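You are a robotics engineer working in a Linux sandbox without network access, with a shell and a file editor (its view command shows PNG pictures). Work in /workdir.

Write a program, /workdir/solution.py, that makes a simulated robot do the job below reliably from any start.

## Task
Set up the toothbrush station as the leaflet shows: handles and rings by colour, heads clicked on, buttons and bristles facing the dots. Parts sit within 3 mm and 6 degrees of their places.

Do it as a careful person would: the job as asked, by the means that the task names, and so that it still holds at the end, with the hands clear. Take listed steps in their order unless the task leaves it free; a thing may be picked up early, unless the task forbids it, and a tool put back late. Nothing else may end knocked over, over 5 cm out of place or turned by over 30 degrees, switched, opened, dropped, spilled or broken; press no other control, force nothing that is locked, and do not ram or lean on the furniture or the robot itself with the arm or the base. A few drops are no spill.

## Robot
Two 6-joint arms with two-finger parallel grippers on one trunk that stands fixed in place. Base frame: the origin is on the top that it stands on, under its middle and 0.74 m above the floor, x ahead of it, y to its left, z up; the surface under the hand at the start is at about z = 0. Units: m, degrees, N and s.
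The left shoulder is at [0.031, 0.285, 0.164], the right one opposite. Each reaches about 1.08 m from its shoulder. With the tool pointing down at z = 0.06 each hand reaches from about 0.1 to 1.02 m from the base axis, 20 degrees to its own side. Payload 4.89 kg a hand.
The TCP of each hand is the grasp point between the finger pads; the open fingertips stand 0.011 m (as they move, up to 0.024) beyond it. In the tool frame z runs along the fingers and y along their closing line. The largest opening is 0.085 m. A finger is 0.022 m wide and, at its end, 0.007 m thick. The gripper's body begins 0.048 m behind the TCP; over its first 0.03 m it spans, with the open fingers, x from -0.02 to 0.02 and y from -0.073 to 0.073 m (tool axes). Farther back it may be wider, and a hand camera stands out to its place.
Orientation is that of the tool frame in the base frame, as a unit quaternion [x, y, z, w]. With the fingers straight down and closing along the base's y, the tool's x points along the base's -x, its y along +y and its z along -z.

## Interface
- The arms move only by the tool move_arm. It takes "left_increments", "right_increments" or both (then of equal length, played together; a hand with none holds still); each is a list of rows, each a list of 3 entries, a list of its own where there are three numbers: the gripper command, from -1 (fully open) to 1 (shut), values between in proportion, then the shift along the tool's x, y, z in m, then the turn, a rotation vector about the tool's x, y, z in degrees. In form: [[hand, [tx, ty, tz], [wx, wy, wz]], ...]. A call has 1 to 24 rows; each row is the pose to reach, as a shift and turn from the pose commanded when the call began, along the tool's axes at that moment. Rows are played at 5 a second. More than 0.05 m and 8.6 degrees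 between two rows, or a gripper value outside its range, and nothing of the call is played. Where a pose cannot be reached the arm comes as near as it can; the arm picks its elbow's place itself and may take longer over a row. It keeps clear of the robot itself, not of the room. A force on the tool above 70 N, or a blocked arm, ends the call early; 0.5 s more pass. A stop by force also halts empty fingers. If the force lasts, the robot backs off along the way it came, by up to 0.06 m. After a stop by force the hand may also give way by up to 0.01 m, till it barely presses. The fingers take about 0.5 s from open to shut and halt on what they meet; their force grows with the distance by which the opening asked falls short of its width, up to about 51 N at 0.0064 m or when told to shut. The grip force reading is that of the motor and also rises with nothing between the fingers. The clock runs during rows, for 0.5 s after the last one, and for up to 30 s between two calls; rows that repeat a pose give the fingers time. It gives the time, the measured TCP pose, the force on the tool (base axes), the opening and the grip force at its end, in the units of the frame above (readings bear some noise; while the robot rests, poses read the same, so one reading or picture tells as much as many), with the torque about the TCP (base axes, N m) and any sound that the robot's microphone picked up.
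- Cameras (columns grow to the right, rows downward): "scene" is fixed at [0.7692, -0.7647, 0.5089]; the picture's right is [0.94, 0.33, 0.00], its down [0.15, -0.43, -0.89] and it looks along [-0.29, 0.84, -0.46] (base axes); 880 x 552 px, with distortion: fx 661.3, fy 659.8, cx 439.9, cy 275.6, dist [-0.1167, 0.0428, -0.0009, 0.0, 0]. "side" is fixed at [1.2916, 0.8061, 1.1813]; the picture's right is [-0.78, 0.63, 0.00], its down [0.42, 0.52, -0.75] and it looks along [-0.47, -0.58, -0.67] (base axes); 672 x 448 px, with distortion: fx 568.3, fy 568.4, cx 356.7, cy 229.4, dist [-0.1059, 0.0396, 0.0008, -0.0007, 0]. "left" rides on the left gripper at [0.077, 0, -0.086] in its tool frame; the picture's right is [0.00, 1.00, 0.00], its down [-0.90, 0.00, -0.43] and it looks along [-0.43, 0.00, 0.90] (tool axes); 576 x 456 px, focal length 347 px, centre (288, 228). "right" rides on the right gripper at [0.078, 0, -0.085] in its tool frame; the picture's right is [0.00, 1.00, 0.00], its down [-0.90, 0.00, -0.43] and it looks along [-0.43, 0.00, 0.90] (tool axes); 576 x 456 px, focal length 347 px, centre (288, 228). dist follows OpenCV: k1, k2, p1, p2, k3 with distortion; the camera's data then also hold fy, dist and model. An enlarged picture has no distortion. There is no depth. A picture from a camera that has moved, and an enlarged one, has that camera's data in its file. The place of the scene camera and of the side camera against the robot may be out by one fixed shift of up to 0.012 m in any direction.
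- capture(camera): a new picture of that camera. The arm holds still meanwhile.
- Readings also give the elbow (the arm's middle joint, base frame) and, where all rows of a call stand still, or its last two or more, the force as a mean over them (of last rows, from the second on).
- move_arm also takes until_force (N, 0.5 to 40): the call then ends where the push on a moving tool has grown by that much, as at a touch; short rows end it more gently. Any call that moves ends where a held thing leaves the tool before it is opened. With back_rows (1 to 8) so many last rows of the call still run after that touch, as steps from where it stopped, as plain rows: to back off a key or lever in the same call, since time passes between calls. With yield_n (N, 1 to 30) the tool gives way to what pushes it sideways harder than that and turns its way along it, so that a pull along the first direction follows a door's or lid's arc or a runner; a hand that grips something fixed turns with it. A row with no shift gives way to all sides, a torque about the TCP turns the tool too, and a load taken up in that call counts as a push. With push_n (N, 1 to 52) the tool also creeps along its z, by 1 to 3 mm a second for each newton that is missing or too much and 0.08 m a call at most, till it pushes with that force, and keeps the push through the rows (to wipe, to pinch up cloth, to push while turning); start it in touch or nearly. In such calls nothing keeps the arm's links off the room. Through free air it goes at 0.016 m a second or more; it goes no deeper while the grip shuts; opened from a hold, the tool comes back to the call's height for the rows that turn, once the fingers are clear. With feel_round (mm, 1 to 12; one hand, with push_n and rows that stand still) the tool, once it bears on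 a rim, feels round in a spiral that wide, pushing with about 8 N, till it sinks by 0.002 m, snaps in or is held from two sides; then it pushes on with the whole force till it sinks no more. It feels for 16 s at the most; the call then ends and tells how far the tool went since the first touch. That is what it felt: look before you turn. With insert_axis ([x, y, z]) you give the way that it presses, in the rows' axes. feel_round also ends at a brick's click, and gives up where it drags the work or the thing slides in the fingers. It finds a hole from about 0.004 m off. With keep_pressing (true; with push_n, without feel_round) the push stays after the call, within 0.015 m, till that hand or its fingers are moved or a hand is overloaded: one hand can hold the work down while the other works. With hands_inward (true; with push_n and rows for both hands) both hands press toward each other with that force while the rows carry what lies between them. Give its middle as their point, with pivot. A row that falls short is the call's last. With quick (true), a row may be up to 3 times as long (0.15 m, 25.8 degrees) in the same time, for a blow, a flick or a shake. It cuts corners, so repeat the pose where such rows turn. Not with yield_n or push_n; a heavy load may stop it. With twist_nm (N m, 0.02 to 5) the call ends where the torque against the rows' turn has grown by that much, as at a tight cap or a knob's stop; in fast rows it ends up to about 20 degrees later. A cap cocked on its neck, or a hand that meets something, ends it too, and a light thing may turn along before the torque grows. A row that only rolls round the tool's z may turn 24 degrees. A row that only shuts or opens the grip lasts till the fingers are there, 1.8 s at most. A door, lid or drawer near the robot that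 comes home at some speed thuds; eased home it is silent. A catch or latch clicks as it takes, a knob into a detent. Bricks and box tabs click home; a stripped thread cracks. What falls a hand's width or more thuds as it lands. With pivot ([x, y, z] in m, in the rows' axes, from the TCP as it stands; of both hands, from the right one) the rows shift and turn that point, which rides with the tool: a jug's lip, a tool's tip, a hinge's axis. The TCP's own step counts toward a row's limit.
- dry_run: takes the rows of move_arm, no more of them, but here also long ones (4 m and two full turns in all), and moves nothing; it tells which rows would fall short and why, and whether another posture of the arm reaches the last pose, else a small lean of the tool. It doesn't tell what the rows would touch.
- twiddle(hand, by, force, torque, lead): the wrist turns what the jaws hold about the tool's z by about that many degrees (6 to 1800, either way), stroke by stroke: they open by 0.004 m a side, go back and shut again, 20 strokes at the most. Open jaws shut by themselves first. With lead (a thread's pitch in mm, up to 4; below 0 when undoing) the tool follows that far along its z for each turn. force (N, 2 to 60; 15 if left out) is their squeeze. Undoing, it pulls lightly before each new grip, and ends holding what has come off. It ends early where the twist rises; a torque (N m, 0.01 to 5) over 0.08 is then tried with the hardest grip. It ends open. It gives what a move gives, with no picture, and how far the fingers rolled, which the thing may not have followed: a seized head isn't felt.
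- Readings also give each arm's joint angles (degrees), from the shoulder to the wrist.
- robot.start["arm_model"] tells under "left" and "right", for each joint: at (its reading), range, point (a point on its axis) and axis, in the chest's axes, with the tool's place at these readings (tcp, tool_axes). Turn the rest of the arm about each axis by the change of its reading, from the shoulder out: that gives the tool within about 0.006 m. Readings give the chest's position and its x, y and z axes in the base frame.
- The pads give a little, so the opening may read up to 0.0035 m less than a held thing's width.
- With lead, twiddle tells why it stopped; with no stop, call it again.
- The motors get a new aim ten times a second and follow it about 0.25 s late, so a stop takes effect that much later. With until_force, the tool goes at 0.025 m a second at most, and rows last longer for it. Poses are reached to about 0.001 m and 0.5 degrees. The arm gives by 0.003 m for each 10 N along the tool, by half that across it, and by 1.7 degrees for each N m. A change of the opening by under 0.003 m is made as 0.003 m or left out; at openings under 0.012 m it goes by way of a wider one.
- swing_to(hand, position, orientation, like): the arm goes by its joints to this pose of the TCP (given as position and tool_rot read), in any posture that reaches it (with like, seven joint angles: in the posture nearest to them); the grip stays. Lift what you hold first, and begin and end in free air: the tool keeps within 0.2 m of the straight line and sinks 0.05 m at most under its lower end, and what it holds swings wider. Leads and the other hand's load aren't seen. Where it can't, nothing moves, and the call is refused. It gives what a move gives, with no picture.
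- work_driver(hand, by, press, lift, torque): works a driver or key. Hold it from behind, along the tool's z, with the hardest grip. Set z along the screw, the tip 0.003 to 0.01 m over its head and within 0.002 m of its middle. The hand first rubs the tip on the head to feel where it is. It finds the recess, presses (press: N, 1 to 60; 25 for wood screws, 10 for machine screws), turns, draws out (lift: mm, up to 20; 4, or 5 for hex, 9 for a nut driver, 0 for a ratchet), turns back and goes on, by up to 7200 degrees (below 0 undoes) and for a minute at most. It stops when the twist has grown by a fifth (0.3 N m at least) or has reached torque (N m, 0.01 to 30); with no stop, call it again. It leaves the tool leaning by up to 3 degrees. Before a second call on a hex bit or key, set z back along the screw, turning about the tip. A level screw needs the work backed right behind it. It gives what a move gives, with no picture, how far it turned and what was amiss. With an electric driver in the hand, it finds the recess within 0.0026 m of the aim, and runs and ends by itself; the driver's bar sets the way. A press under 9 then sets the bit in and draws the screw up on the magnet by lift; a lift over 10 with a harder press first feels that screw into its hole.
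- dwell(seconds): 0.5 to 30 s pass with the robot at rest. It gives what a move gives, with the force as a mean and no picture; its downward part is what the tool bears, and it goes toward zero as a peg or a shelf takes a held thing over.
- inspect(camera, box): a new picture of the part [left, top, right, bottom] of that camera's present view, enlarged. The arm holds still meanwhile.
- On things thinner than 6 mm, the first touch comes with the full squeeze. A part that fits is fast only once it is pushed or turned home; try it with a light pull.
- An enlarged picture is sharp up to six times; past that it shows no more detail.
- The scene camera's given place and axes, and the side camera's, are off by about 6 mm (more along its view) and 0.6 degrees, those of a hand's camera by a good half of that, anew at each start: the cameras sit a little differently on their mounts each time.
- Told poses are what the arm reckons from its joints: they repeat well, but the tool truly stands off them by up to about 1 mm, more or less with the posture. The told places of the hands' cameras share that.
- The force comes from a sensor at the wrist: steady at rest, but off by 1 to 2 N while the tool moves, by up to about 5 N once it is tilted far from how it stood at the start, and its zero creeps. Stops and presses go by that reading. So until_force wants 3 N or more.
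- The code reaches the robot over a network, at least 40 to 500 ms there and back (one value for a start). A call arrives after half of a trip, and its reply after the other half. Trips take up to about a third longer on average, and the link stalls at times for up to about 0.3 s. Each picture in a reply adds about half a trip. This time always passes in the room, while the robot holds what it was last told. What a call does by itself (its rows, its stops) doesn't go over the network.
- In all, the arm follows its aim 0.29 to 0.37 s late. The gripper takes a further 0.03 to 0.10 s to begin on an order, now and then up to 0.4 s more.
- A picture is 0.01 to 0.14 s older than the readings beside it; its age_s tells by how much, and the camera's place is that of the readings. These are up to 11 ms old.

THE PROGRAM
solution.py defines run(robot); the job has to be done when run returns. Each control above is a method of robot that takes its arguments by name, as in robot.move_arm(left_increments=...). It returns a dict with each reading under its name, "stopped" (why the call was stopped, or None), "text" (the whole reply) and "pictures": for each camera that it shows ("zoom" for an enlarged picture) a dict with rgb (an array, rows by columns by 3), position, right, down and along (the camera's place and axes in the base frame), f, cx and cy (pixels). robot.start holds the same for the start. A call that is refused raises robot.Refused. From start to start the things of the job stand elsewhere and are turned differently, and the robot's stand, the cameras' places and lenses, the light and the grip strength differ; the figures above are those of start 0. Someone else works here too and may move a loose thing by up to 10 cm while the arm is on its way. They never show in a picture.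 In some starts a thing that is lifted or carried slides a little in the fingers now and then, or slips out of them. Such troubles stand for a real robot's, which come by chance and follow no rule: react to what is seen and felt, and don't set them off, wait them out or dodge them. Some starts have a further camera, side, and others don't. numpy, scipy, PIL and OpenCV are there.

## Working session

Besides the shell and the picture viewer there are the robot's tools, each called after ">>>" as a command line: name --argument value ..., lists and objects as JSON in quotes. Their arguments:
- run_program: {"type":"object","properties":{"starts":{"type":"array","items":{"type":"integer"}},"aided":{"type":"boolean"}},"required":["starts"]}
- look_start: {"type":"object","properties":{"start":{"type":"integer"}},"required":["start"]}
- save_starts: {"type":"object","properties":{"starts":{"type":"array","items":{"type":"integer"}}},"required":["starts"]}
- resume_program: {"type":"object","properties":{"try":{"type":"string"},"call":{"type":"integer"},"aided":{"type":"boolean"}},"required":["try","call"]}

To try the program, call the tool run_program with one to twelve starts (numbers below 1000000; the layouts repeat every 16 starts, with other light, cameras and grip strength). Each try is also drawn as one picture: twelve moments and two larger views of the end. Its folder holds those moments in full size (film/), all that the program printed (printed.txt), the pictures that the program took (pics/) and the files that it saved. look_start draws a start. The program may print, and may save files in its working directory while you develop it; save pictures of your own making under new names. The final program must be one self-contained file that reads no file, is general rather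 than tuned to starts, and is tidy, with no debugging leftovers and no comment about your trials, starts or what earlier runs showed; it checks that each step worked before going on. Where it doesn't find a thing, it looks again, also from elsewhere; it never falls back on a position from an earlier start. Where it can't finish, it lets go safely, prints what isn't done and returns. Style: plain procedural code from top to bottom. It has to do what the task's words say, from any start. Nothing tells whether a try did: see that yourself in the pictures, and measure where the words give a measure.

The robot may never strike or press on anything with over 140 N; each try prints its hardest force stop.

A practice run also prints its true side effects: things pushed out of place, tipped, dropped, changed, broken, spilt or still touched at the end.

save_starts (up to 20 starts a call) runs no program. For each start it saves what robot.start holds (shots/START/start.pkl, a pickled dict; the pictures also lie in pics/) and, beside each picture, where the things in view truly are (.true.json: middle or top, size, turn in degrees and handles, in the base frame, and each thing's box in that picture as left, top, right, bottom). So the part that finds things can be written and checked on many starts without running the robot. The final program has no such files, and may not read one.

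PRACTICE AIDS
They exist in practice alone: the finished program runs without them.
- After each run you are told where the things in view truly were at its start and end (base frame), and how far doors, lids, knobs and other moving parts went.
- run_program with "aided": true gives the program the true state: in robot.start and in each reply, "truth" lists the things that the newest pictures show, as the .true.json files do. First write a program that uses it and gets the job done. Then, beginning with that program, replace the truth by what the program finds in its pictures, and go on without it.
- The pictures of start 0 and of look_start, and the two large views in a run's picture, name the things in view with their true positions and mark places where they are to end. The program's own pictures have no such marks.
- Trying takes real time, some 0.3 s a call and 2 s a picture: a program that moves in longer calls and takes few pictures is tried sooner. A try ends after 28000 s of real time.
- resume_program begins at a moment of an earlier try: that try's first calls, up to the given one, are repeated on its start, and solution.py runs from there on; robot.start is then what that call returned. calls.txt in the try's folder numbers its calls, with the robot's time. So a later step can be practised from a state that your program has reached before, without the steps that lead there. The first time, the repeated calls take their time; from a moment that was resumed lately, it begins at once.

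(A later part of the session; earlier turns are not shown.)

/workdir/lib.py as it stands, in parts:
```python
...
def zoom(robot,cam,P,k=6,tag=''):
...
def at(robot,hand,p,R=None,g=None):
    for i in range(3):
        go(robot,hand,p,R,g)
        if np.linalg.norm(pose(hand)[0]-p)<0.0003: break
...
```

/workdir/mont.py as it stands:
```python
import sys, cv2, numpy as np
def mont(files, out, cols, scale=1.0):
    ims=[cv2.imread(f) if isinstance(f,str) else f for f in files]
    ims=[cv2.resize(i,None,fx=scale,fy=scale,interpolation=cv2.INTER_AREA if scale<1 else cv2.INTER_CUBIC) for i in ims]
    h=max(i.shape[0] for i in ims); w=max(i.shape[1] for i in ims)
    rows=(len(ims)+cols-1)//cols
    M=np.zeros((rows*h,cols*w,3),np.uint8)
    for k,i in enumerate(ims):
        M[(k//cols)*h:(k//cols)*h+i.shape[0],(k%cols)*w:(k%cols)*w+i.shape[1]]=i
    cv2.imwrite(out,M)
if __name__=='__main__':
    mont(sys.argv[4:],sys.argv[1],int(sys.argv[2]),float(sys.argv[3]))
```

>>> run_program --starts '[0]' --aided true

```text
start 0: the program ran to its end; ended at 99 s after 61 calls; force stops 0; side effects: none; picture: runs/008_start0/film.png
truly, at the start (base frame, m): charging stand middle [0.54, -0.076, 0.025], turned 93.0 degrees; toothbrush handle middle [0.56, -0.365, 0.084], turned 118.0 degrees; marker ring middle [0.397, -0.112, 0.018], turned 93.0 degrees; toothbrush handle middle [0.451, -0.371, 0.084], turned 53.0 degrees; marker ring middle [0.391, -0.001, 0.018], turned 93.0 degrees; toothbrush handle middle [0.556, -0.29, 0.084], turned 93.0 degrees; marker ring middle [0.4, -0.168, 0.018], turned 93.0 degrees; toothbrush handle middle [0.447, -0.296, 0.084], turned 148.0 degrees; marker ring middle [0.394, -0.056, 0.018], turned 93.0 degrees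; brush head middle [0.551, 0.125, 0.047], turned 93.0 degrees; brush head middle [0.548, 0.2, 0.047], turned 93.0 degrees; brush head middle [0.452, 0.12, 0.047], turned 93.0 degrees; brush head middle [0.448, 0.195, 0.047], turned 93.0 degrees; blue work board middle [0.51, -0.077, 0.01], turned 93.0 degrees; leaflet middle [0.207, -0.097, 0.133], turned 88.0 degrees; blue pyjama top middle [0.291, -0.592, 0.036], its own corners (two of the hem, then the upper outer ends) [[0.296, -0.671, 0.005], [0.286, -0.599, 0.005], [0.389, -0.543, 0.005], [0.214, -0.647, 0.005]], the middle of its top edge [0.312, -0.508, 0.009], 20% lying open
truly, at the end (base frame, m): charging stand middle [0.54, -0.076, 0.025], turned 93.0 degrees; toothbrush handle middle [0.56, -0.365, 0.084], turned 118.0 degrees; marker ring middle [0.397, -0.112, 0.018], turned 93.0 degrees; toothbrush handle middle [0.451, -0.371, 0.084], turned 53.0 degrees; marker ring middle [0.391, -0.001, 0.018], turned 93.0 degrees; toothbrush handle middle [0.556, -0.29, 0.084], turned 93.0 degrees; marker ring middle [0.4, -0.168, 0.018], turned 93.0 degrees; toothbrush handle middle [0.447, -0.296, 0.084], turned 148.0 degrees; marker ring middle [0.394, -0.056, 0.018], turned 93.0 degrees; brush head middle [0.551, 0.125, 0.047], turned 93.0 degrees; brush head middle [0.548, 0.2, 0.047], turned 93.0 degrees; brush head middle [0.452, 0.12, 0.047], turned 93.0 degrees; brush head middle [0.448, 0.195, 0.047], turned 93.0 degrees; blue work board middle [0.51, -0.077, 0.01], turned 93.0 degrees; peg middle [0.425, 0.4, 0.008], turned 80.0 degrees; peg tray middle [0.31, 0.41, 0.015], turned 90.0 degrees
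6  0.08]
x+.3     [ 0.7 -0.3  0.3] [ 0.   -0.16  0.08]
x+.3     [ 0.4 -0.3  0.3] [ 0.   -0.16  0.08]
y+.3     [ 0.4 -0.6  0.3] [ 0.   -0.16  0.08]
y+.3     [0.1 0.2 0.3] [ 0.   -0.16  0.08]
y+.3     [ 0.1 -0.1  0.3] [ 0.   -0.16  0.08]
z-5      [-0.1 -0.4  0.1] [ 0.   -0.16  0.08]
z-5      [-0.1 -0.3  0. ] [ 0.   -0.16  0.08]
z-5      [-0.1 -0.3  0.3] [ 0.   -0.16  0.08]
z-5      [-0.2 -0.2 -0.4] [ 0.   -0.16  0.08]
up       [ 0.1 -0.1  0.3] [ 0.   -0.16  0.08]
far      [ 0.1 -0.1  0.4] [ 0.   -0.16  0.08]
dwell    [-0.1 -0.1  0.3] [ 0.   -0.16  0.08]
down40   [0.1 0.2 0.3] [ 0.   -0.16  0.08]
dwell3   [0.  0.2 0.4] [ 0.   -0.16  0.08]
x+.3     [-0.3  0.2  0.4] [ 0.   -0.16  0.08]
x+.3     [-0.6  0.2  0.4] [ 0.   -0.16  0.08]
x+.3     [ 0.6 -0.5  0.4] [ 0.   -0.16  0.08]
y+.3     [0.2 0.4 0.5] [ 0.   -0.16  0.08]
y+.3     [0.3 0.  0.5] [ 0.   -0.16  0.08]
y+.3     [ 0.3 -0.2  0.5] [ 0.   -0.16  0.08]
z-5      [ 0.3 -0.1  0.5] [ 0.   -0.16  0.08]
z-5      [ 0.3 -0.3  0.4] [ 0.   -0.16  0.08]
z-5      [ 0.3 -0.3  0.2] [ 0.   -0.16  0.08]
z-5      [ 0.3 -0.4  0. ] [ 0.   -0.16  0.08]
up       [ 0.3 -0.1  0.3] [ 0.   -0.16  0.08]
far      [ 0.6  0.  -0.6] [ 0.13 -0.46 -0.02]
dwell    [ 0.7  0.  -0.6] [ 0.12 -0.34  0.09]
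down40   [ 0.4  0.1 -0.5] [ 0.   -0.11  0.09]
dwell3   [ 0.4  0.1 -0.3] [ 0.01 -0.23  0.09]
x+.3     [ 0.1  0.1 -0.3] [ 0.01 -0.23  0.09]
x+.3     [-0.2  0.1 -0.3] [ 0.01 -0.23  0.09]
x+.3     [ 0.6  0.3 -0.2] [ 0.01 -0.23  0.09]
y+.3     [ 0.6  0.  -0.2] [ 0.01 -0.23  0.09]
y+.3     [ 0.6 -0.3 -0.2] [ 0.01 -0.23  0.09]
y+.3     [ 0.2  0.6 -0.3] [ 0.01 -0.23  0.09]
z-5      [0.2 0.6 0.4] [ 0.01 -0.23  0.09]
z-5      [ 0.4  0.5 -0.7] [ 0.01 -0.23  0.09]
z-5      [ 0.2  0.7 -0.3] [ 0.01 -0.23  0.09]
z-5      [ 0.6  0.8 -0.4] [ 0.01 -0.23  0.09]
up       [ 0.2  0.4 -0.7] [ 0.01 -0.23  0.09]
far      [0.2 0.3 0. ] [ 0.   -0.11  0.09]
dwell    [0.1 0.1 0. ] [ 0.01 -0.23  0.09]
down40   [0.2 0.2 0.6] [ 0.01 -0.23  0.09]
dwell3   [0.2 0.2 0.7] [ 0.01 -0.23  0.09]
x+.3     [-0.1  0.2  0.7] [ 0.01 -0.23  0.09]
x+.3     [0.5 0.4 0.4] [ 0.01 -0.23  0.09]
x+.3     [0.2 0.5 0.4] [ 0.01 -0.23  0.09]
y+.3     [0.2 0.2 0.4] [ 0.01 -0.23  0.09]
y+.3     [ 0.2 -0.1  0.4] [ 0.01 -0.23  0.09]
y+.3     [ 0.2 -0.4  0.4] [ 0.01 -0.23  0.09]
z-5      [ 0.3 -0.5  0.2] [ 0.01 -0.23  0.09]
z-5      [ 0.1 -0.5  0.3] [ 0.01 -0.23  0.09]
z-5      [ 0.2 -0.4  0.3] [ 0.01 -0.23  0.09]
z-5      [ 0.2 -0.5  0. ] [ 0.01 -0.23  0.09]
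up       [ 0.3 -0.3  0.3] [ 0.01 -0.23  0.09]
```

```bash
cd /workdir; head -30 runs/008_start0/printed.txt
```

```text
far      [ 0.2 -0.6 -0.1] [ 0.   -0.16  0.24]
dwell    [ 0.1 -0.7  0. ] [ 0.   -0.16  0.08]
down40   [ 0.1 -0.6  0.2] [ 0.   -0.16  0.08]
dwell3   [ 0.  -0.6  0.3] [ 0.   -0.16  0.08]
x+.3     [-0.3 -0.6  0.3] [ 0.   -0.16  0.08]
x+.3     [ 0.7 -0.3  0.3] [ 0.   -0.16  0.08]
x+.3     [ 0.4 -0.3  0.3] [ 0.   -0.16  0.08]
y+.3     [ 0.4 -0.6  0.3] [ 0.   -0.16  0.08]
y+.3     [0.1 0.2 0.3] [ 0.   -0.16  0.08]
y+.3     [ 0.1 -0.1  0.3] [ 0.   -0.16  0.08]
z-5      [-0.1 -0.4  0.1] [ 0.   -0.16  0.08]
z-5      [-0.1 -0.3  0. ] [ 0.   -0.16  0.08]
z-5      [-0.1 -0.3  0.3] [ 0.   -0.16  0.08]
z-5      [-0.2 -0.2 -0.4] [ 0.   -0.16  0.08]
up       [ 0.1 -0.1  0.3] [ 0.   -0.16  0.08]
far      [ 0.1 -0.1  0.4] [ 0.   -0.16  0.08]
dwell    [-0.1 -0.1  0.3] [ 0.   -0.16  0.08]
down40   [0.1 0.2 0.3] [ 0.   -0.16  0.08]
dwell3   [0.  0.2 0.4] [ 0.   -0.16  0.08]
x+.3     [-0.3  0.2  0.4] [ 0.   -0.16  0.08]
x+.3     [-0.6  0.2  0.4] [ 0.   -0.16  0.08]
x+.3     [ 0.6 -0.5  0.4] [ 0.   -0.16  0.08]
y+.3     [0.2 0.4 0.5] [ 0.   -0.16  0.08]
y+.3     [0.3 0.  0.5] [ 0.   -0.16  0.08]
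y+.3     [ 0.3 -0.2  0.5] [ 0.   -0.16  0.08]
z-5      [ 0.3 -0.1  0.5] [ 0.   -0.16  0.08]
z-5      [ 0.3 -0.3  0.4] [ 0.   -0.16  0.08]
z-5      [ 0.3 -0.3  0.2] [ 0.   -0.16  0.08]
z-5      [ 0.3 -0.4  0. ] [ 0.   -0.16  0.08]
up       [ 0.3 -0.1  0.3] [ 0.   -0.16  0.08]
```

```bash
cd /workdir; python3 mont.py m1.png 6 0.55 shots/{1,2,3,4,5,6,7,8,9,10,11,12,13,14,15}/pics/000_{right,left}.png; python3 - <<'E'
import cv2, numpy as np, glob
import matplotlib
E
python3 - <<'E'
import cv2, numpy as np, glob
H=np.zeros((256,360))
for f in glob.glob('shots/*/pics/000_right.png')+glob.glob('shots/*/pics/000_left.png')+glob.glob('runs/00[3-6]*/pics/*zoom.png'):
    im=cv2.GaussianBlur(cv2.imread(f),(0,0),1).astype(np.float32)/255
    hsv=cv2.cvtColor(im,cv2.COLOR_BGR2HSV)
    m=hsv[...,2]>0.15
    np.add.at(H,((hsv[...,1][m]*255).astype(int),hsv[...,0][m].astype(int)%360),1)
I=(np.log1p(H)/np.log1p(H.max())*255).astype(np.uint8)
I=cv2.applyColorMap(cv2.resize(I,None,fx=3.5,fy=2,interpolation=0),cv2.COLORMAP_INFERNO)
for h in range(0,360,20): cv2.putText(I,str(h),(int(h*3.5),505),0,0.45,(255,255,255)); cv2.line(I,(int(h*3.5),0),(int(h*3.5),512),(90,90,90))
for s in range(1,10): cv2.line(I,(0,int(s*51)),(1260,int(s*51)),(90,90,90))
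cv2.imwrite('m2.png',I)
E
```

```text
Traceback (most recent call last):
  File "<stdin>", line 2, in <module>
ModuleNotFoundError: No module named 'matplotlib'
```

View /workdir/m1.png

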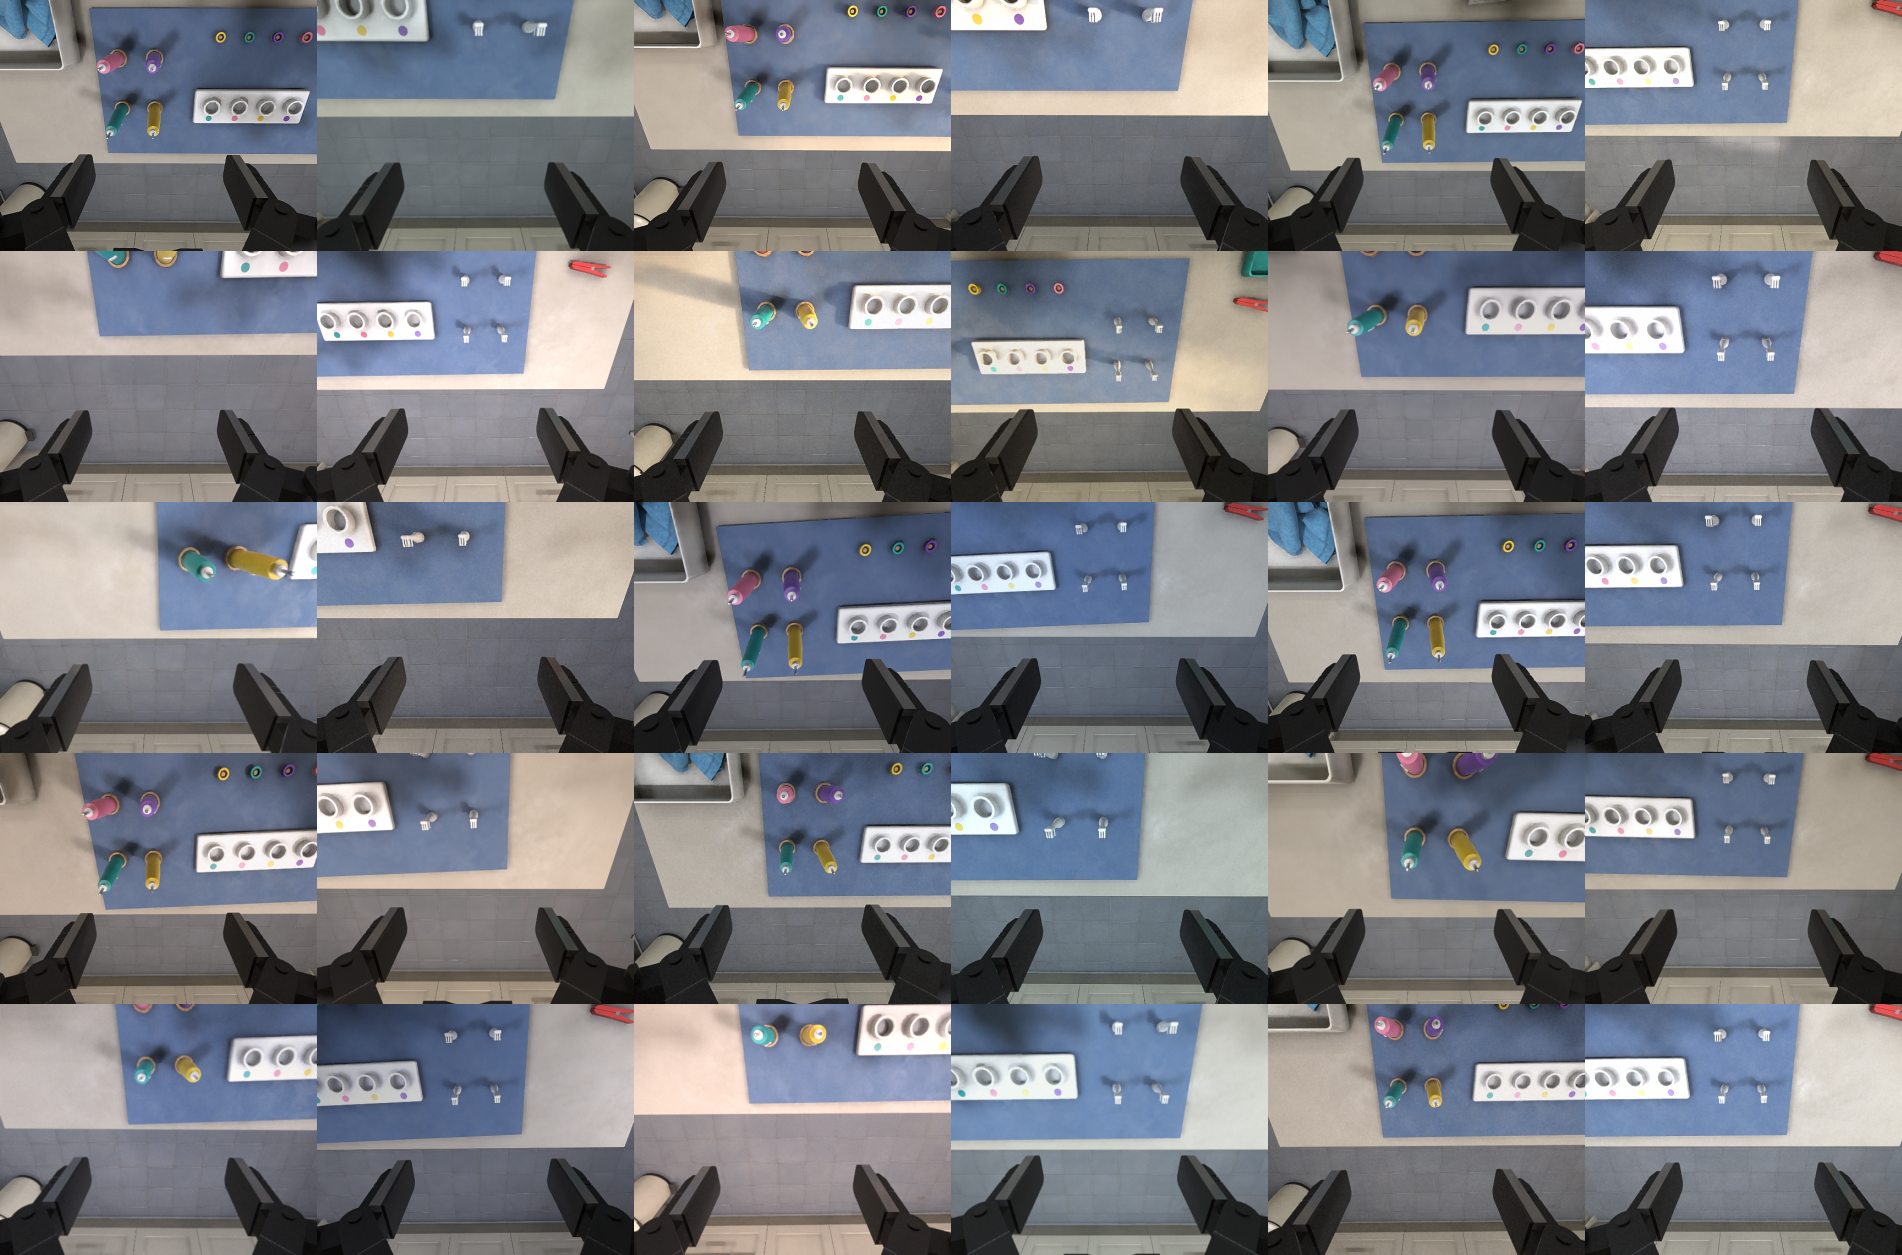

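View /workdir/m2.png

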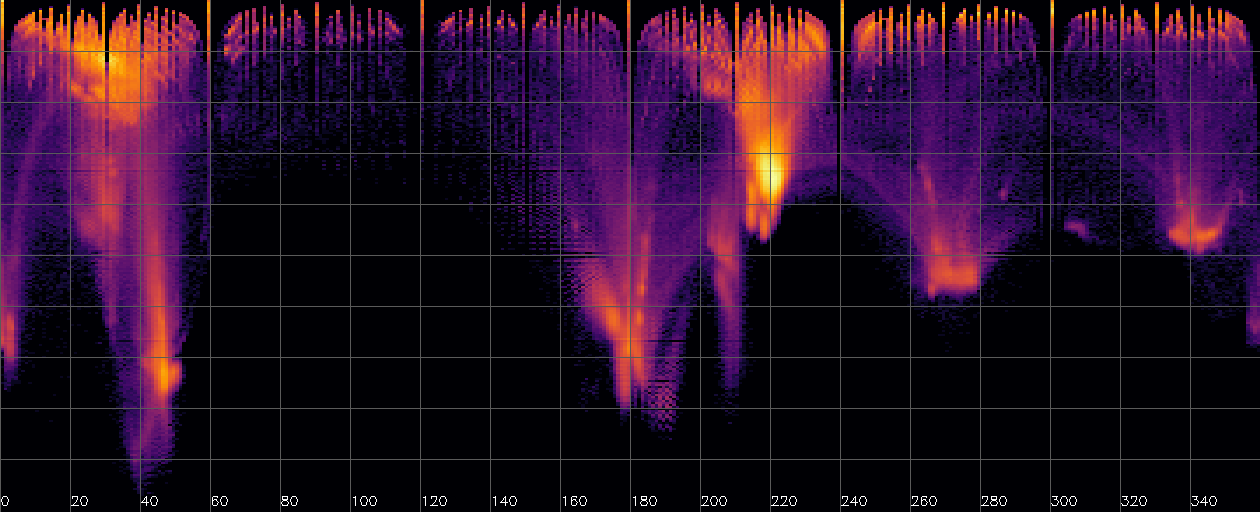

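```bash
cd /workdir; cat > main.py <<'E'
"""Set up the toothbrush station: handles into the stand, rings on, heads clicked on.

Poses are 4 x 4 matrices in the base frame. A part's own frame has its origin in the
middle of its foot, z along its axis and x toward its button or bristles.
"""
import cv2
import numpy as np
from numpy.linalg import inv, norm
from scipy.optimize import least_squares, linear_sum_assignment
from scipy.spatial.transform import Rotation

# The kit, in metres.
BOARD_Z = 0.008
DECK_Z = 0.024
RIM_Z = 0.042
PEG_Z = 0.014
SOCKET_PITCH = 0.06
DOT_AHEAD = 0.0313
SHOULDER = 0.125
COLLAR_TOP = 0.133
HEIGHT = {"handle": 0.151, "ring": 0.008, "head": 0.077}
WIDTH = {"handle": 0.026, "ring": 0.019, "head": 0.0115}

# Hue, its tolerance and the least saturation of each colour.
COLOURS = {"teal": (172, 26, 0.25), "pink": (338, 22, 0.18),
           "yellow": (53, 16, 0.36), "purple": (275, 28, 0.22)}

# The robot.
TIP = 0.0245
GRIP_AT = {"handle": 0.1075, "ring": 0.0255, "head": 0.078}
OPENING = {"handle": 0.042, "ring": 0.034, "head": 0.03}
CRUISE_Z = 0.28
OTHER = {"left": "right", "right": "left"}
SIDE = {"left": 1, "right": -1}

cell = {}


# ---------------------------------------------------------------- geometry

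def frame(shift=(0, 0, 0), turn=(0, 0, 0)):
    pose = np.eye(4)
    pose[:3, :3] = Rotation.from_rotvec(turn, degrees=True).as_matrix()
    pose[:3, 3] = shift
    return pose


def upright(place, yaw=0.0):
    return frame(place, (0, 0, yaw))


def downward(place, yaw=0.0):
    return upright(place, yaw) @ frame(turn=(0, 180, 0))


def shifted(pose, shift):
    return frame(shift) @ pose


def raised(pose, z):
    return shifted(pose, (0, 0, z - pose[2, 3]))


def transform(pose, points):
    return np.asarray(points, float) @ pose[:3, :3].T + pose[:3, 3]


def turn_of(pose):
    return Rotation.from_matrix(pose[:3, :3]).as_rotvec(degrees=True)


def yaw_of(pose):
    return np.degrees(np.arctan2(pose[1, 0], pose[0, 0]))


def tilt_of(pose):
    return np.degrees(np.arccos(np.clip(pose[2, 2], -1, 1)))


def wrap(angle):
    return (angle + 180) % 360 - 180


def heading(angle):
    return np.array([np.cos(np.radians(angle)), np.sin(np.radians(angle)), 0.0])


def ramp(value, zero, one):
    return np.clip((value - zero) / (one - zero), 0, 1)


def lathe(*profile):
    """Points on a solid of revolution, from (radius, height) pairs in mm."""
    a = np.linspace(0, 2 * np.pi, 48, endpoint=False)
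    return np.vstack([np.c_[r * np.cos(a), r * np.sin(a), np.full(48, z)] for r, z in profile]) / 1000


def block(xs, ys, zs, rounding=0.0):
    """Points on a box given by its spans in mm, with rounded edges."""
    corners = np.array([(x, y, z) for x in xs for y in ys for z in zs], float)
    corners -= rounding * np.sign(corners - corners.mean(0))
    ball = lathe(*[(np.cos(a), np.sin(a)) for a in np.linspace(-np.pi / 2, np.pi / 2, 7)])[::4] * 1000
    return np.unique((corners[:, None] + rounding * ball).reshape(-1, 3), axis=0) / 1000


BODY = lathe((12, 0), (13, 1), (13, 85), (10.5, 124), (9.7, 125))
COLLAR = lathe((5.4, 125), (5.4, 132), (4.4, 133))
SHAFT = lathe((2, 133), (2, 150), (1, 151))
BUTTON = transform(frame((0, 0, 0.0745), (0, 90, 0)), lathe((5.5, 12.5), (5.5, 14.2)))
RING = lathe((9, 0), (9.5, 0.5), (9.5, 7.5), (9, 8))
FOOT = lathe((7.5, 0), (7.5, 20), (3.3, 42))
NECK = lathe((3.3, 42), (3.3, 55))
PLATE = block((-2.75, 2.75), (-5.75, 5.75), (55, 77), 2.2)
BRISTLES = block((2, 11.5), (-4.5, 4.5), (57, 75))
STAND = block((-37, 43), (-125, 125), (-16, 0))

# Each shape is a union of convex pieces.
SHAPES = {"handle": [BODY], "ring": [RING], "head": [FOOT, NECK, PLATE, BRISTLES]}


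# ---------------------------------------------------------------- moving

def note(reply):
    cell["reply"] = reply
    return reply


def tool_pose(hand):
    pose = np.eye(4)
    pose[:3, :3] = Rotation.from_quat(cell["reply"][hand + "_tool_rot"]).as_matrix()
    pose[:3, 3] = cell["reply"][hand + "_position"]
    return pose


def neutral_yaw(hand, place):
    """The tool's yaw at which the wrist's last joint is in the middle of its range."""
    dx, dy = place[0] - 0.06, place[1] - 0.42 * SIDE[hand]
    return np.degrees(np.arctan2(dy, dx) + SIDE[hand] * np.arcsin(0.127 / max(np.hypot(dx, dy), 0.2)))


def lean_and_yaw(hand, pose):
    """Split a tool orientation into its lean from straight down and its yaw."""
    lean = Rotation.align_vectors([pose[:3, 2]], [[0, 0, -1]])[0].as_rotvec(degrees=True)
    neutral = neutral_yaw(hand, pose[:3, 3])
    return lean, neutral + wrap(yaw_of(frame(turn=-lean) @ pose) + 180 - neutral)


def wrist_turn(hand, pose):
    return abs(lean_and_yaw(hand, pose)[1] - neutral_yaw(hand, pose[:3, 3]))


def play(hand, poses, **options):
    """One call of move_arm through the given poses; keeps track of the commanded pose."""
    arm = cell[hand]
    steps = [inv(arm["aim"]) @ pose for pose in poses]
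    rows = [[arm["grip"], step[:3, 3].tolist(), turn_of(step).tolist()] for step in steps]
    reply = note(cell["robot"].move_arm(**{hand + "_increments": rows}, **options))
    short = "out of reach" in reply["text"]
    if reply["stopped"] or short:
        arm["aim"] = tool_pose(hand)
        return False
    arm["aim"] = poses[-1]
    return True


def move(hand, *goals, step=0.04, **options):
    """Go through the goals along straight lines; False if the arm was stopped on the way."""
    arm = cell[hand]
    poses, start = [], arm["aim"]
    for goal in goals:
        (lean0, yaw0), (lean1, yaw1) = lean_and_yaw(hand, start), lean_and_yaw(hand, goal)
        way = goal[:3, 3] - start[:3, 3]
        count = max(norm(way) / step, (abs(yaw1 - yaw0) + norm(lean1 - lean0)) / 7.5)
        for t in np.linspace(0, 1, int(np.ceil(count)) + 1)[1:]:
            place = frame(start[:3, 3] + t * way, lean0 + t * (lean1 - lean0))
            poses.append(place @ downward((0, 0, 0), yaw0 + t * (yaw1 - yaw0)))
        start = goal
    poses.append(start)
    for first in range(0, len(poses), 22):
        if not play(hand, poses[first:first + 22], **options):
            return False
    if abs(cell["reply"][hand + "_contact_force"][2]) < 3:
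        error = inv(arm["aim"]) @ tool_pose(hand)
        arm["aim"] = arm["aim"] @ frame(0.3 * error[:3, 3], 0.3 * turn_of(error))
    return True


def travel(hand, goal, height=CRUISE_Z, step=0.04):
    """Go up, across and down to the goal."""
    start = cell[hand]["aim"]
    if norm(goal[:2, 3] - start[:2, 3]) < 0.004 and norm(turn_of(inv(start) @ goal)) < 5:
        return move(hand, goal, step=step)
    return move(hand, raised(start, max(height, start[2, 3])), raised(goal, max(height, goal[2, 3])),
                goal, step=step)


def settle(hand, goal):
    """Nudge the tool until it truly stands over the goal."""
    for _ in range(4):
        error = (goal[:3, 3] - tool_pose(hand)[:3, 3]) * (1, 1, 0)
        if norm(error) < 0.0004:
            break
        play(hand, [shifted(cell[hand]["aim"], 0.7 * error)] * 2)


def set_opening(hand, opening):
    cell[hand]["grip"] = float(np.clip(1 - 2 * opening / 0.085, -1, 1))
    play(hand, [cell[hand]["aim"]] * 2)
    return cell["reply"][hand + "_width"]


def park(hand):
    spot = downward((0.44, 0.44 * SIDE[hand] - 0.04, 0.34))
    if norm(cell[hand]["aim"][:3, 3] - spot[:3, 3]) > 0.01:
        travel(hand, spot)


# ---------------------------------------------------------------- pictures

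def camera_pose(picture):
    pose = np.eye(4)
    axes = np.column_stack([picture["right"], picture["down"], picture["along"]])
    pose[:3, :3] = Rotation.from_matrix(axes).as_matrix()
    pose[:3, 3] = picture["position"]
    return pose


def make_view(hand, picture):
    tool = camera_pose(picture) @ inv(cell[hand]["told_mount"])
    return {"hand": hand, "tool": tool, "camera": tool @ cell[hand]["mount"], "f": picture["f"],
            "centre": np.array([picture["cx"], picture["cy"]]) - 0.5, "rgb": picture["rgb"],
            "gain": cell[hand]["gain"], "opening": cell["reply"][hand + "_width"], "maps": {}}


def project(view, points):
    local = (np.asarray(points, float) - view["camera"][:3, 3]) @ view["camera"][:3, :3]
    return view["centre"] + view["f"] * local[..., :2] / np.maximum(local[..., 2:], 0.005)


def backproject(view, pixels, z):
    flat = (np.asarray(pixels, float) - view["centre"]) / view["f"]
    rays = np.concatenate([flat, np.ones(flat.shape[:-1] + (1,))], -1) @ view["camera"][:3, :3].T
    eye = view["camera"][:3, 3]
    return eye + rays * (z - eye[2]) / np.minimum(rays[..., 2:], -0.05)


def look(hand, points=None, margin=0.015):
    """A picture of the hand's camera, enlarged on the given points if there are any."""
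    whole = cell[hand]["picture"]
    size = np.array(whole["rgb"].shape[1::-1], float)
    if points is not None:
        view = {"camera": tool_pose(hand) @ cell[hand]["mount"], "f": whole["f"],
                "centre": np.array([whole["cx"], whole["cy"]])}
        pixels = project(view, points)
        pad = margin * whole["f"] / norm(np.mean(points, 0) - view["camera"][:3, 3])
        low, high = pixels.min(0) - pad, pixels.max(0) + pad
        box = size * max(np.max((high - low) / size), 1 / 6)
        if box[0] < 0.9 * size[0]:
            corner = np.clip((low + high - box) / 2, 0, size - box)
            reply = cell["robot"].inspect(camera=hand, box=[int(v) for v in (*corner, *(corner + box))])
            return make_view(hand, reply["pictures"]["zoom"])
    return make_view(hand, cell["robot"].capture(camera=hand)["pictures"][hand])


def stand_off(hand, place, bearing, slant, height=CRUISE_Z):
    """Put the camera where it sees the place from the given bearing, slant degrees off the vertical."""
    mount = cell[hand]["mount"]
    eye = np.asarray(place) + heading(bearing) * (height - mount[2, 3] - place[2]) * np.tan(np.radians(slant))
    neutral = neutral_yaw(hand, eye)
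    yaw = neutral + np.clip(wrap(bearing + 180 - neutral), -145, 145)
    x, y, _ = eye + mount[0, 3] * heading(yaw)
    return travel(hand, downward((max(x, 0.36), y, height), yaw))


def image_of(view):
    if "image" not in view["maps"]:
        view["maps"]["image"] = cv2.GaussianBlur(view["rgb"].astype(np.float32), (0, 0), 0.8) * view["gain"] / 255
    return view["maps"]["image"]


def colour_map(view, colour):
    """How much each pixel looks like the colour, from 0 to 1."""
    if colour not in view["maps"]:
        image = image_of(view)
        hue, saturation, value = cv2.split(cv2.cvtColor(image, cv2.COLOR_RGB2HSV))
        if colour == "white":
            blueness = (image[..., 2] - image[..., 0]) / (image[..., 2] + image[..., 0] + 0.02)
            likeness = ramp(blueness, 0.19, 0.05) * ramp(saturation, 0.4, 0.25) * ramp(value, 0.15, 0.25)
        else:
            middle, spread, least = COLOURS.get(colour, (220, 18, 0.2))
            likeness = (ramp(np.abs(wrap(hue - middle)), spread + 5, spread - 5)
                        * ramp(saturation, least - 0.06, least + 0.06) * ramp(value, 0.04, 0.08))
        view["maps"][colour] = likeness.astype(np.float32)
    return view["maps"][colour]


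def sample(image, pixels, outside=0.0):
    pixels = np.asarray(pixels, np.float32)
    grid = pixels.reshape(len(pixels), -1, 2)
    values = cv2.remap(image, grid, None, cv2.INTER_LINEAR, borderValue=(outside,) * 3)
    return values.reshape(pixels.shape[:-1] + image.shape[2:])


def paint(view, solids):
    """The pixels that convex solids, given by points in the base frame, cover."""
    mask = np.zeros(view["rgb"].shape[:2], np.uint8)
    for solid in solids:
        hull = cv2.convexHull(np.clip(project(view, solid), -5000, 5000).astype(np.float32))
        cv2.fillConvexPoly(mask, np.round(hull * 16).astype(np.int32), 1, shift=4)
    return mask


def fingers(view):
    half = 500 * view["opening"]
    tip = 1000 * TIP + 1 - 13 * (view["opening"] / 0.085) ** 3
    pieces = [block((-12, 12), (half - 0.5, half + 9), (tip - 40, tip)),
              block((-15, 15), (half + 6, half + 30), (-50, tip - 20))]
    return [transform(view["tool"], piece * (1, side, 1)) for piece in pieces for side in (1, -1)]


# ---------------------------------------------------------------- fitting shapes to pictures

def outline(view, pieces, pose, hidden):
    """Points along the silhouette of a shape, in its own frame, and their outward normals."""
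    points, normals = [], []
    for piece in pieces:
        pixels = project(view, transform(pose, piece))
        first = cv2.convexHull(pixels.astype(np.float32), returnPoints=False).ravel()
        second = np.roll(first, -1)
        sides = pixels[second] - pixels[first]
        lengths = norm(sides, axis=1) + 1e-9
        ends = np.cumsum(lengths)
        along = np.arange(0, ends[-1], max(2.0, ends[-1] / 250))
        k = np.searchsorted(ends, along)
        share = 1 - (ends[k] - along) / lengths[k]
        points.append(piece[first[k]] + share[:, None] * (piece[second[k]] - piece[first[k]]))
        normals.append(sides[k, ::-1] * (1, -1) / lengths[k, None])
    points, normals = np.vstack(points), np.vstack(normals)
    pixels = project(view, transform(pose, points))
    own = paint(view, [transform(pose, piece) for piece in pieces])
    free = (sample(own, pixels + 2.5 * normals, 1) == 0) & (sample(hidden, pixels, 1) == 0)
    return points[free], normals[free]


def find_edges(view, likeness, pixels, normals, reach):
    """For each outline point, how far along its normal the picture's edge lies, and how clear it is."""
    steps = np.arange(-reach - 6, reach + 7)
    lines = pixels[:, None] + steps[:, None] * normals[:, None]
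    total = np.cumsum(sample(likeness, lines, np.nan), 1)
    k = np.arange(6, len(steps) - 6)
    drop = np.nan_to_num((total[:, k - 1] - total[:, k - 5] - total[:, k + 4] + total[:, k]) / 4)
    best = np.argmax(drop * (1 - 0.4 * (steps[k] / reach) ** 2), 1)
    rows = np.arange(len(pixels))
    colours = sample(image_of(view), lines)
    change = np.pad(norm(colours[:, 2:] - colours[:, :-2], axis=2), ((0, 0), (1, 1)))
    near = k[best][:, None] + np.arange(-2, 3)
    peak = near[rows, np.argmax(change[rows[:, None], near], 1)]
    before, at, after = (change[rows, peak + i] for i in (-1, 0, 1))
    fine = np.clip(0.5 * (after - before) / np.maximum(2 * at - before - after, 1e-6), -0.5, 0.5)
    return steps[peak] + fine, drop[rows, best]


def layers_of(kind, colour, view, pose, sunk):
    """What shows of a part: (pieces, likeness, pixels to leave out) for each of its colours."""
    hidden = fingers(view) + [transform(pose, lathe((18.5, 0), (18.5, 1000 * sunk)))] * (sunk > 0)
    likeness = colour_map(view, colour)
    if kind == "button":
        return [([BUTTON], 1 - likeness, paint(view, hidden) | (1 - paint(view, [transform(pose, BODY)])))]
    if kind != "handle":
        return [(SHAPES[kind], likeness, paint(view, hidden))]
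    top = [transform(pose, SHAFT), transform(pose @ frame((0, 0, SHOULDER)), RING)]
    return [([BODY], likeness, paint(view, hidden + top))]


def fit(views, kind, colour, pose, slack, reach=0.004, sunk=0.0):
    """Refine a part's pose on its edges. slack: how far it may shift (mm) and turn (degrees) in its frame.

    Returns the pose and the share of its outline that lies on an edge of the pictures.
    """
    slack = np.asarray(slack, float)
    x = np.zeros(6)

    def placed(values):
        return pose @ frame(values[:3] * slack[:3] / 1000, values[3:] * slack[3:])

    for span in (reach, reach, reach / 2, 0.0015, 0.001, 0.001):
        now, matches, count = placed(x), [], 0
        for view in views:
            scale = norm(transform(now, SHAPES.get(kind, [BUTTON])[0].mean(0)) - view["camera"][:3, 3]) / view["f"]
            for pieces, likeness, hidden in layers_of(kind, colour, view, now, sunk):
                points, normals = outline(view, pieces, now, hidden)
                if len(points) == 0:
                    continue
                pixels = project(view, transform(now, points))
                offsets, clarity = find_edges(view, likeness, pixels, normals, max(3, int(span / scale)))
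                good = clarity > 0.25
                count += len(points)
                matches.append((view, points[good], normals[good], (pixels + offsets[:, None] * normals)[good],
                                max(0.7, 0.00012 / scale), scale))
        if sum(len(match[1]) for match in matches) < 12:
            return pose, 0.0

        def misses(values):
            at = placed(values)
            return np.concatenate([np.sum((project(view, transform(at, points)) - edges) * normals, 1) / unit
                                   for view, points, normals, edges, unit, _ in matches])

        for _ in range(6):
            miss = misses(x)
            slopes = np.column_stack([(misses(x + 1e-3 * e) - miss) / 1e-3 for e in np.eye(6)])
            width = max(1.0, 1.5 * np.median(np.abs(miss)))
            weights = 0.1 / (1 + (miss / width) ** 2 / 2) ** 2
            x -= np.linalg.solve(slopes.T @ (weights[:, None] * slopes) + np.eye(6), slopes.T @ (weights * miss) + x)
    return placed(x), float(np.sum(np.abs(misses(x)) < 2.5) / count)


def overlap(views, kind, colour, pose):
    """How well a part at this pose explains the pictures, up to 1."""
    scores = []
    for view in views:
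        inside = paint(view, [transform(pose, piece) for piece in SHAPES[kind]])
        seen = 1 - paint(view, fingers(view))
        band = max(2, int(0.003 * view["f"] / norm(pose[:3, 3] - view["camera"][:3, 3])))
        around = cv2.dilate(inside, np.ones((2 * band + 1,) * 2, np.uint8)) - inside
        if np.sum(inside & seen) > 20 and np.any(around & seen):
            likeness = colour_map(view, colour)
            scores.append(likeness[(inside & seen) > 0].mean() - likeness[(around & seen) > 0].mean())
    return float(np.mean(scores)) if scores else 0.0


# ---------------------------------------------------------------- the stand and the cameras' mounts

def socket_pose(stand, index):
    return stand @ frame((0, (index - 1.5) * SOCKET_PITCH, 0))


def dot_places(stand):
    return transform(stand, [(DOT_AHEAD, (index - 1.5) * SOCKET_PITCH, 0) for index in range(4)])


def read_dot(view, place, reach):
    """The pixel and colour of the dot within reach of the place, or None."""
    cells = np.arange(-72, 73) * 0.00025
    grid = np.dstack([*np.meshgrid(cells, cells), np.zeros((145, 145))])
    radius = norm(grid, axis=2)
    for search in (reach, 0.002):
        patch = sample(image_of(view), project(view, place + grid), np.nan)
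        if np.isnan(patch[radius < 0.009]).any():
            return None
        patch = np.nan_to_num(patch)
        tint = patch / (patch.sum(2, keepdims=True) + 0.05)
        chroma = norm(tint - tint.mean(2, keepdims=True), axis=2).astype(np.float32)
        disc, rim = radius < 0.0055, (radius > 0.008) & (radius < 0.0105)
        contrast = cv2.filter2D(chroma, -1, (disc / disc.sum() - rim / rim.sum())[28:-28, 28:-28])
        best = np.unravel_index(np.argmax(np.where(radius <= search, contrast, -1)), radius.shape)
        place = place + grid[best]
    inner, outer = np.median(tint[disc], 0), np.median(tint[rim], 0)
    if norm(inner - outer) < 0.012:
        return None
    share = ramp((tint - outer) @ (inner - outer) / norm(inner - outer) ** 2, 0.3, 0.7) * (radius < 0.0085)
    if share[disc].mean() < 0.85 or share[radius > 0.0078].sum() > 0.25 * np.sum((radius > 0.0078) & (radius < 0.0085)):
        return None
    middle = place - grid[best] + np.sum(grid * share[..., None], (0, 1)) / share.sum()
    return project(view, middle), inner / outer


def stand_from_dots(views, stand, reach):
    """The stand's pose from the dots near where they are expected, or None if under two show."""
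    found = [(index, backproject(view, dot[0], DECK_Z)) for view in views
             for index, place in enumerate(dot_places(stand)) if (dot := read_dot(view, place, reach))]
    if len({index for index, _ in found}) < 2:
        return None

    def misses(x):
        places = dot_places(upright((x[0], x[1], DECK_Z), x[2]))
        return np.concatenate([places[index] - seen for index, seen in found])

    best = least_squares(misses, [*stand[:2, 3], yaw_of(stand)], loss="soft_l1", f_scale=0.0003, x_scale=[1, 1, 500])
    return upright((*best.x[:2], DECK_Z), best.x[2]) if np.median(np.abs(best.fun)) < 0.002 else None


def board_mask(view):
    """The pixels that show the work board or something on it."""
    blue = cv2.morphologyEx((colour_map(view, "blue") > 0.7).astype(np.uint8), cv2.MORPH_OPEN, np.ones((5, 5), np.uint8))
    blue &= paint(view, [block((280, 740), (-560, 420), (8, 8))])
    contours = cv2.findContours(blue, cv2.RETR_EXTERNAL, cv2.CHAIN_APPROX_SIMPLE)[0]
    mask = np.zeros_like(blue)
    if contours:
        cv2.fillConvexPoly(mask, cv2.convexHull(max(contours, key=cv2.contourArea)), 1)
    return mask


def spot_stand(view):
    """The stand is the white slab on the board with four dots along one side."""
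    white = (colour_map(view, "white") > 0.5).astype(np.uint8) & board_mask(view)
    white = cv2.morphologyEx(white, cv2.MORPH_OPEN, np.ones((9, 9), np.uint8))
    contours = cv2.findContours(white, cv2.RETR_EXTERNAL, cv2.CHAIN_APPROX_NONE)[0]
    for contour in sorted(contours, key=cv2.contourArea, reverse=True)[:3]:
        edge = backproject(view, contour[:, 0], DECK_Z - 0.004)[:, :2]
        middle, sides, angle = cv2.minAreaRect((edge * 1000).astype(np.float32))
        if not (220 < max(sides) < 290 and 60 < min(sides) < 115):
            continue
        for yaw in angle + 90 * (sides[0] > sides[1]) + np.array([0, 180]):
            guess = upright((middle[0] / 1000, middle[1] / 1000, DECK_Z), yaw) @ frame((-0.003, 0, 0))
            stand = stand_from_dots([view], guess, 0.008)
            if stand is not None:
                return stand
    return None


def find_stand(hand):
    for x, y, z, yaw in ((0.47, -0.08, 0.34, 0), (0.5, -0.2, 0.34, 20), (0.5, 0.04, 0.34, -20),
                         (0.53, -0.1, 0.36, 90), (0.53, -0.06, 0.36, -90)):
        travel(hand, downward((x, y, z), yaw))
        stand = spot_stand(look(hand))
        if stand is not None:
            return stand
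    raise RuntimeError("the stand wasn't found")


def calibrate(hand):
    """Find the camera's true mount, its white balance and the dots' colours from views round the stand."""
    arm = cell[hand]
    stand = find_stand(hand)
    views, sightings = [], []
    for turn, slant, height in ((-90, 12, 0.28), (-45, 22, 0.25), (0, 8, 0.22), (0, 20, 0.32),
                                (45, 12, 0.25), (90, 22, 0.28)):
        stand_off(hand, stand[:3, 3], 180 + turn, slant, height)
        view = look(hand, dot_places(stand), 0.03)
        views.append(view)
        seen = spot_stand(view)
        seen = stand_from_dots([view], stand, 0.016) if seen is None else seen
        if seen is not None:
            sightings += [(view, index, *dot) for index, place in enumerate(dot_places(seen))
                          if (dot := read_dot(view, place, 0.004))]
    if len(sightings) < 12:
        raise RuntimeError("the dots on the stand can't be made out")

    def mount(x):
        return arm["told_mount"] @ frame(x[:3] / 1000, x[3:6] / 10)

    def pose(x):
        return upright((x[6] / 1000, x[7] / 1000, DECK_Z), x[8] / 5)

    def misses(x):
        places = dot_places(pose(x))
        return np.concatenate([(project(dict(view, camera=view["tool"] @ mount(x)), places[index]) - pixel)
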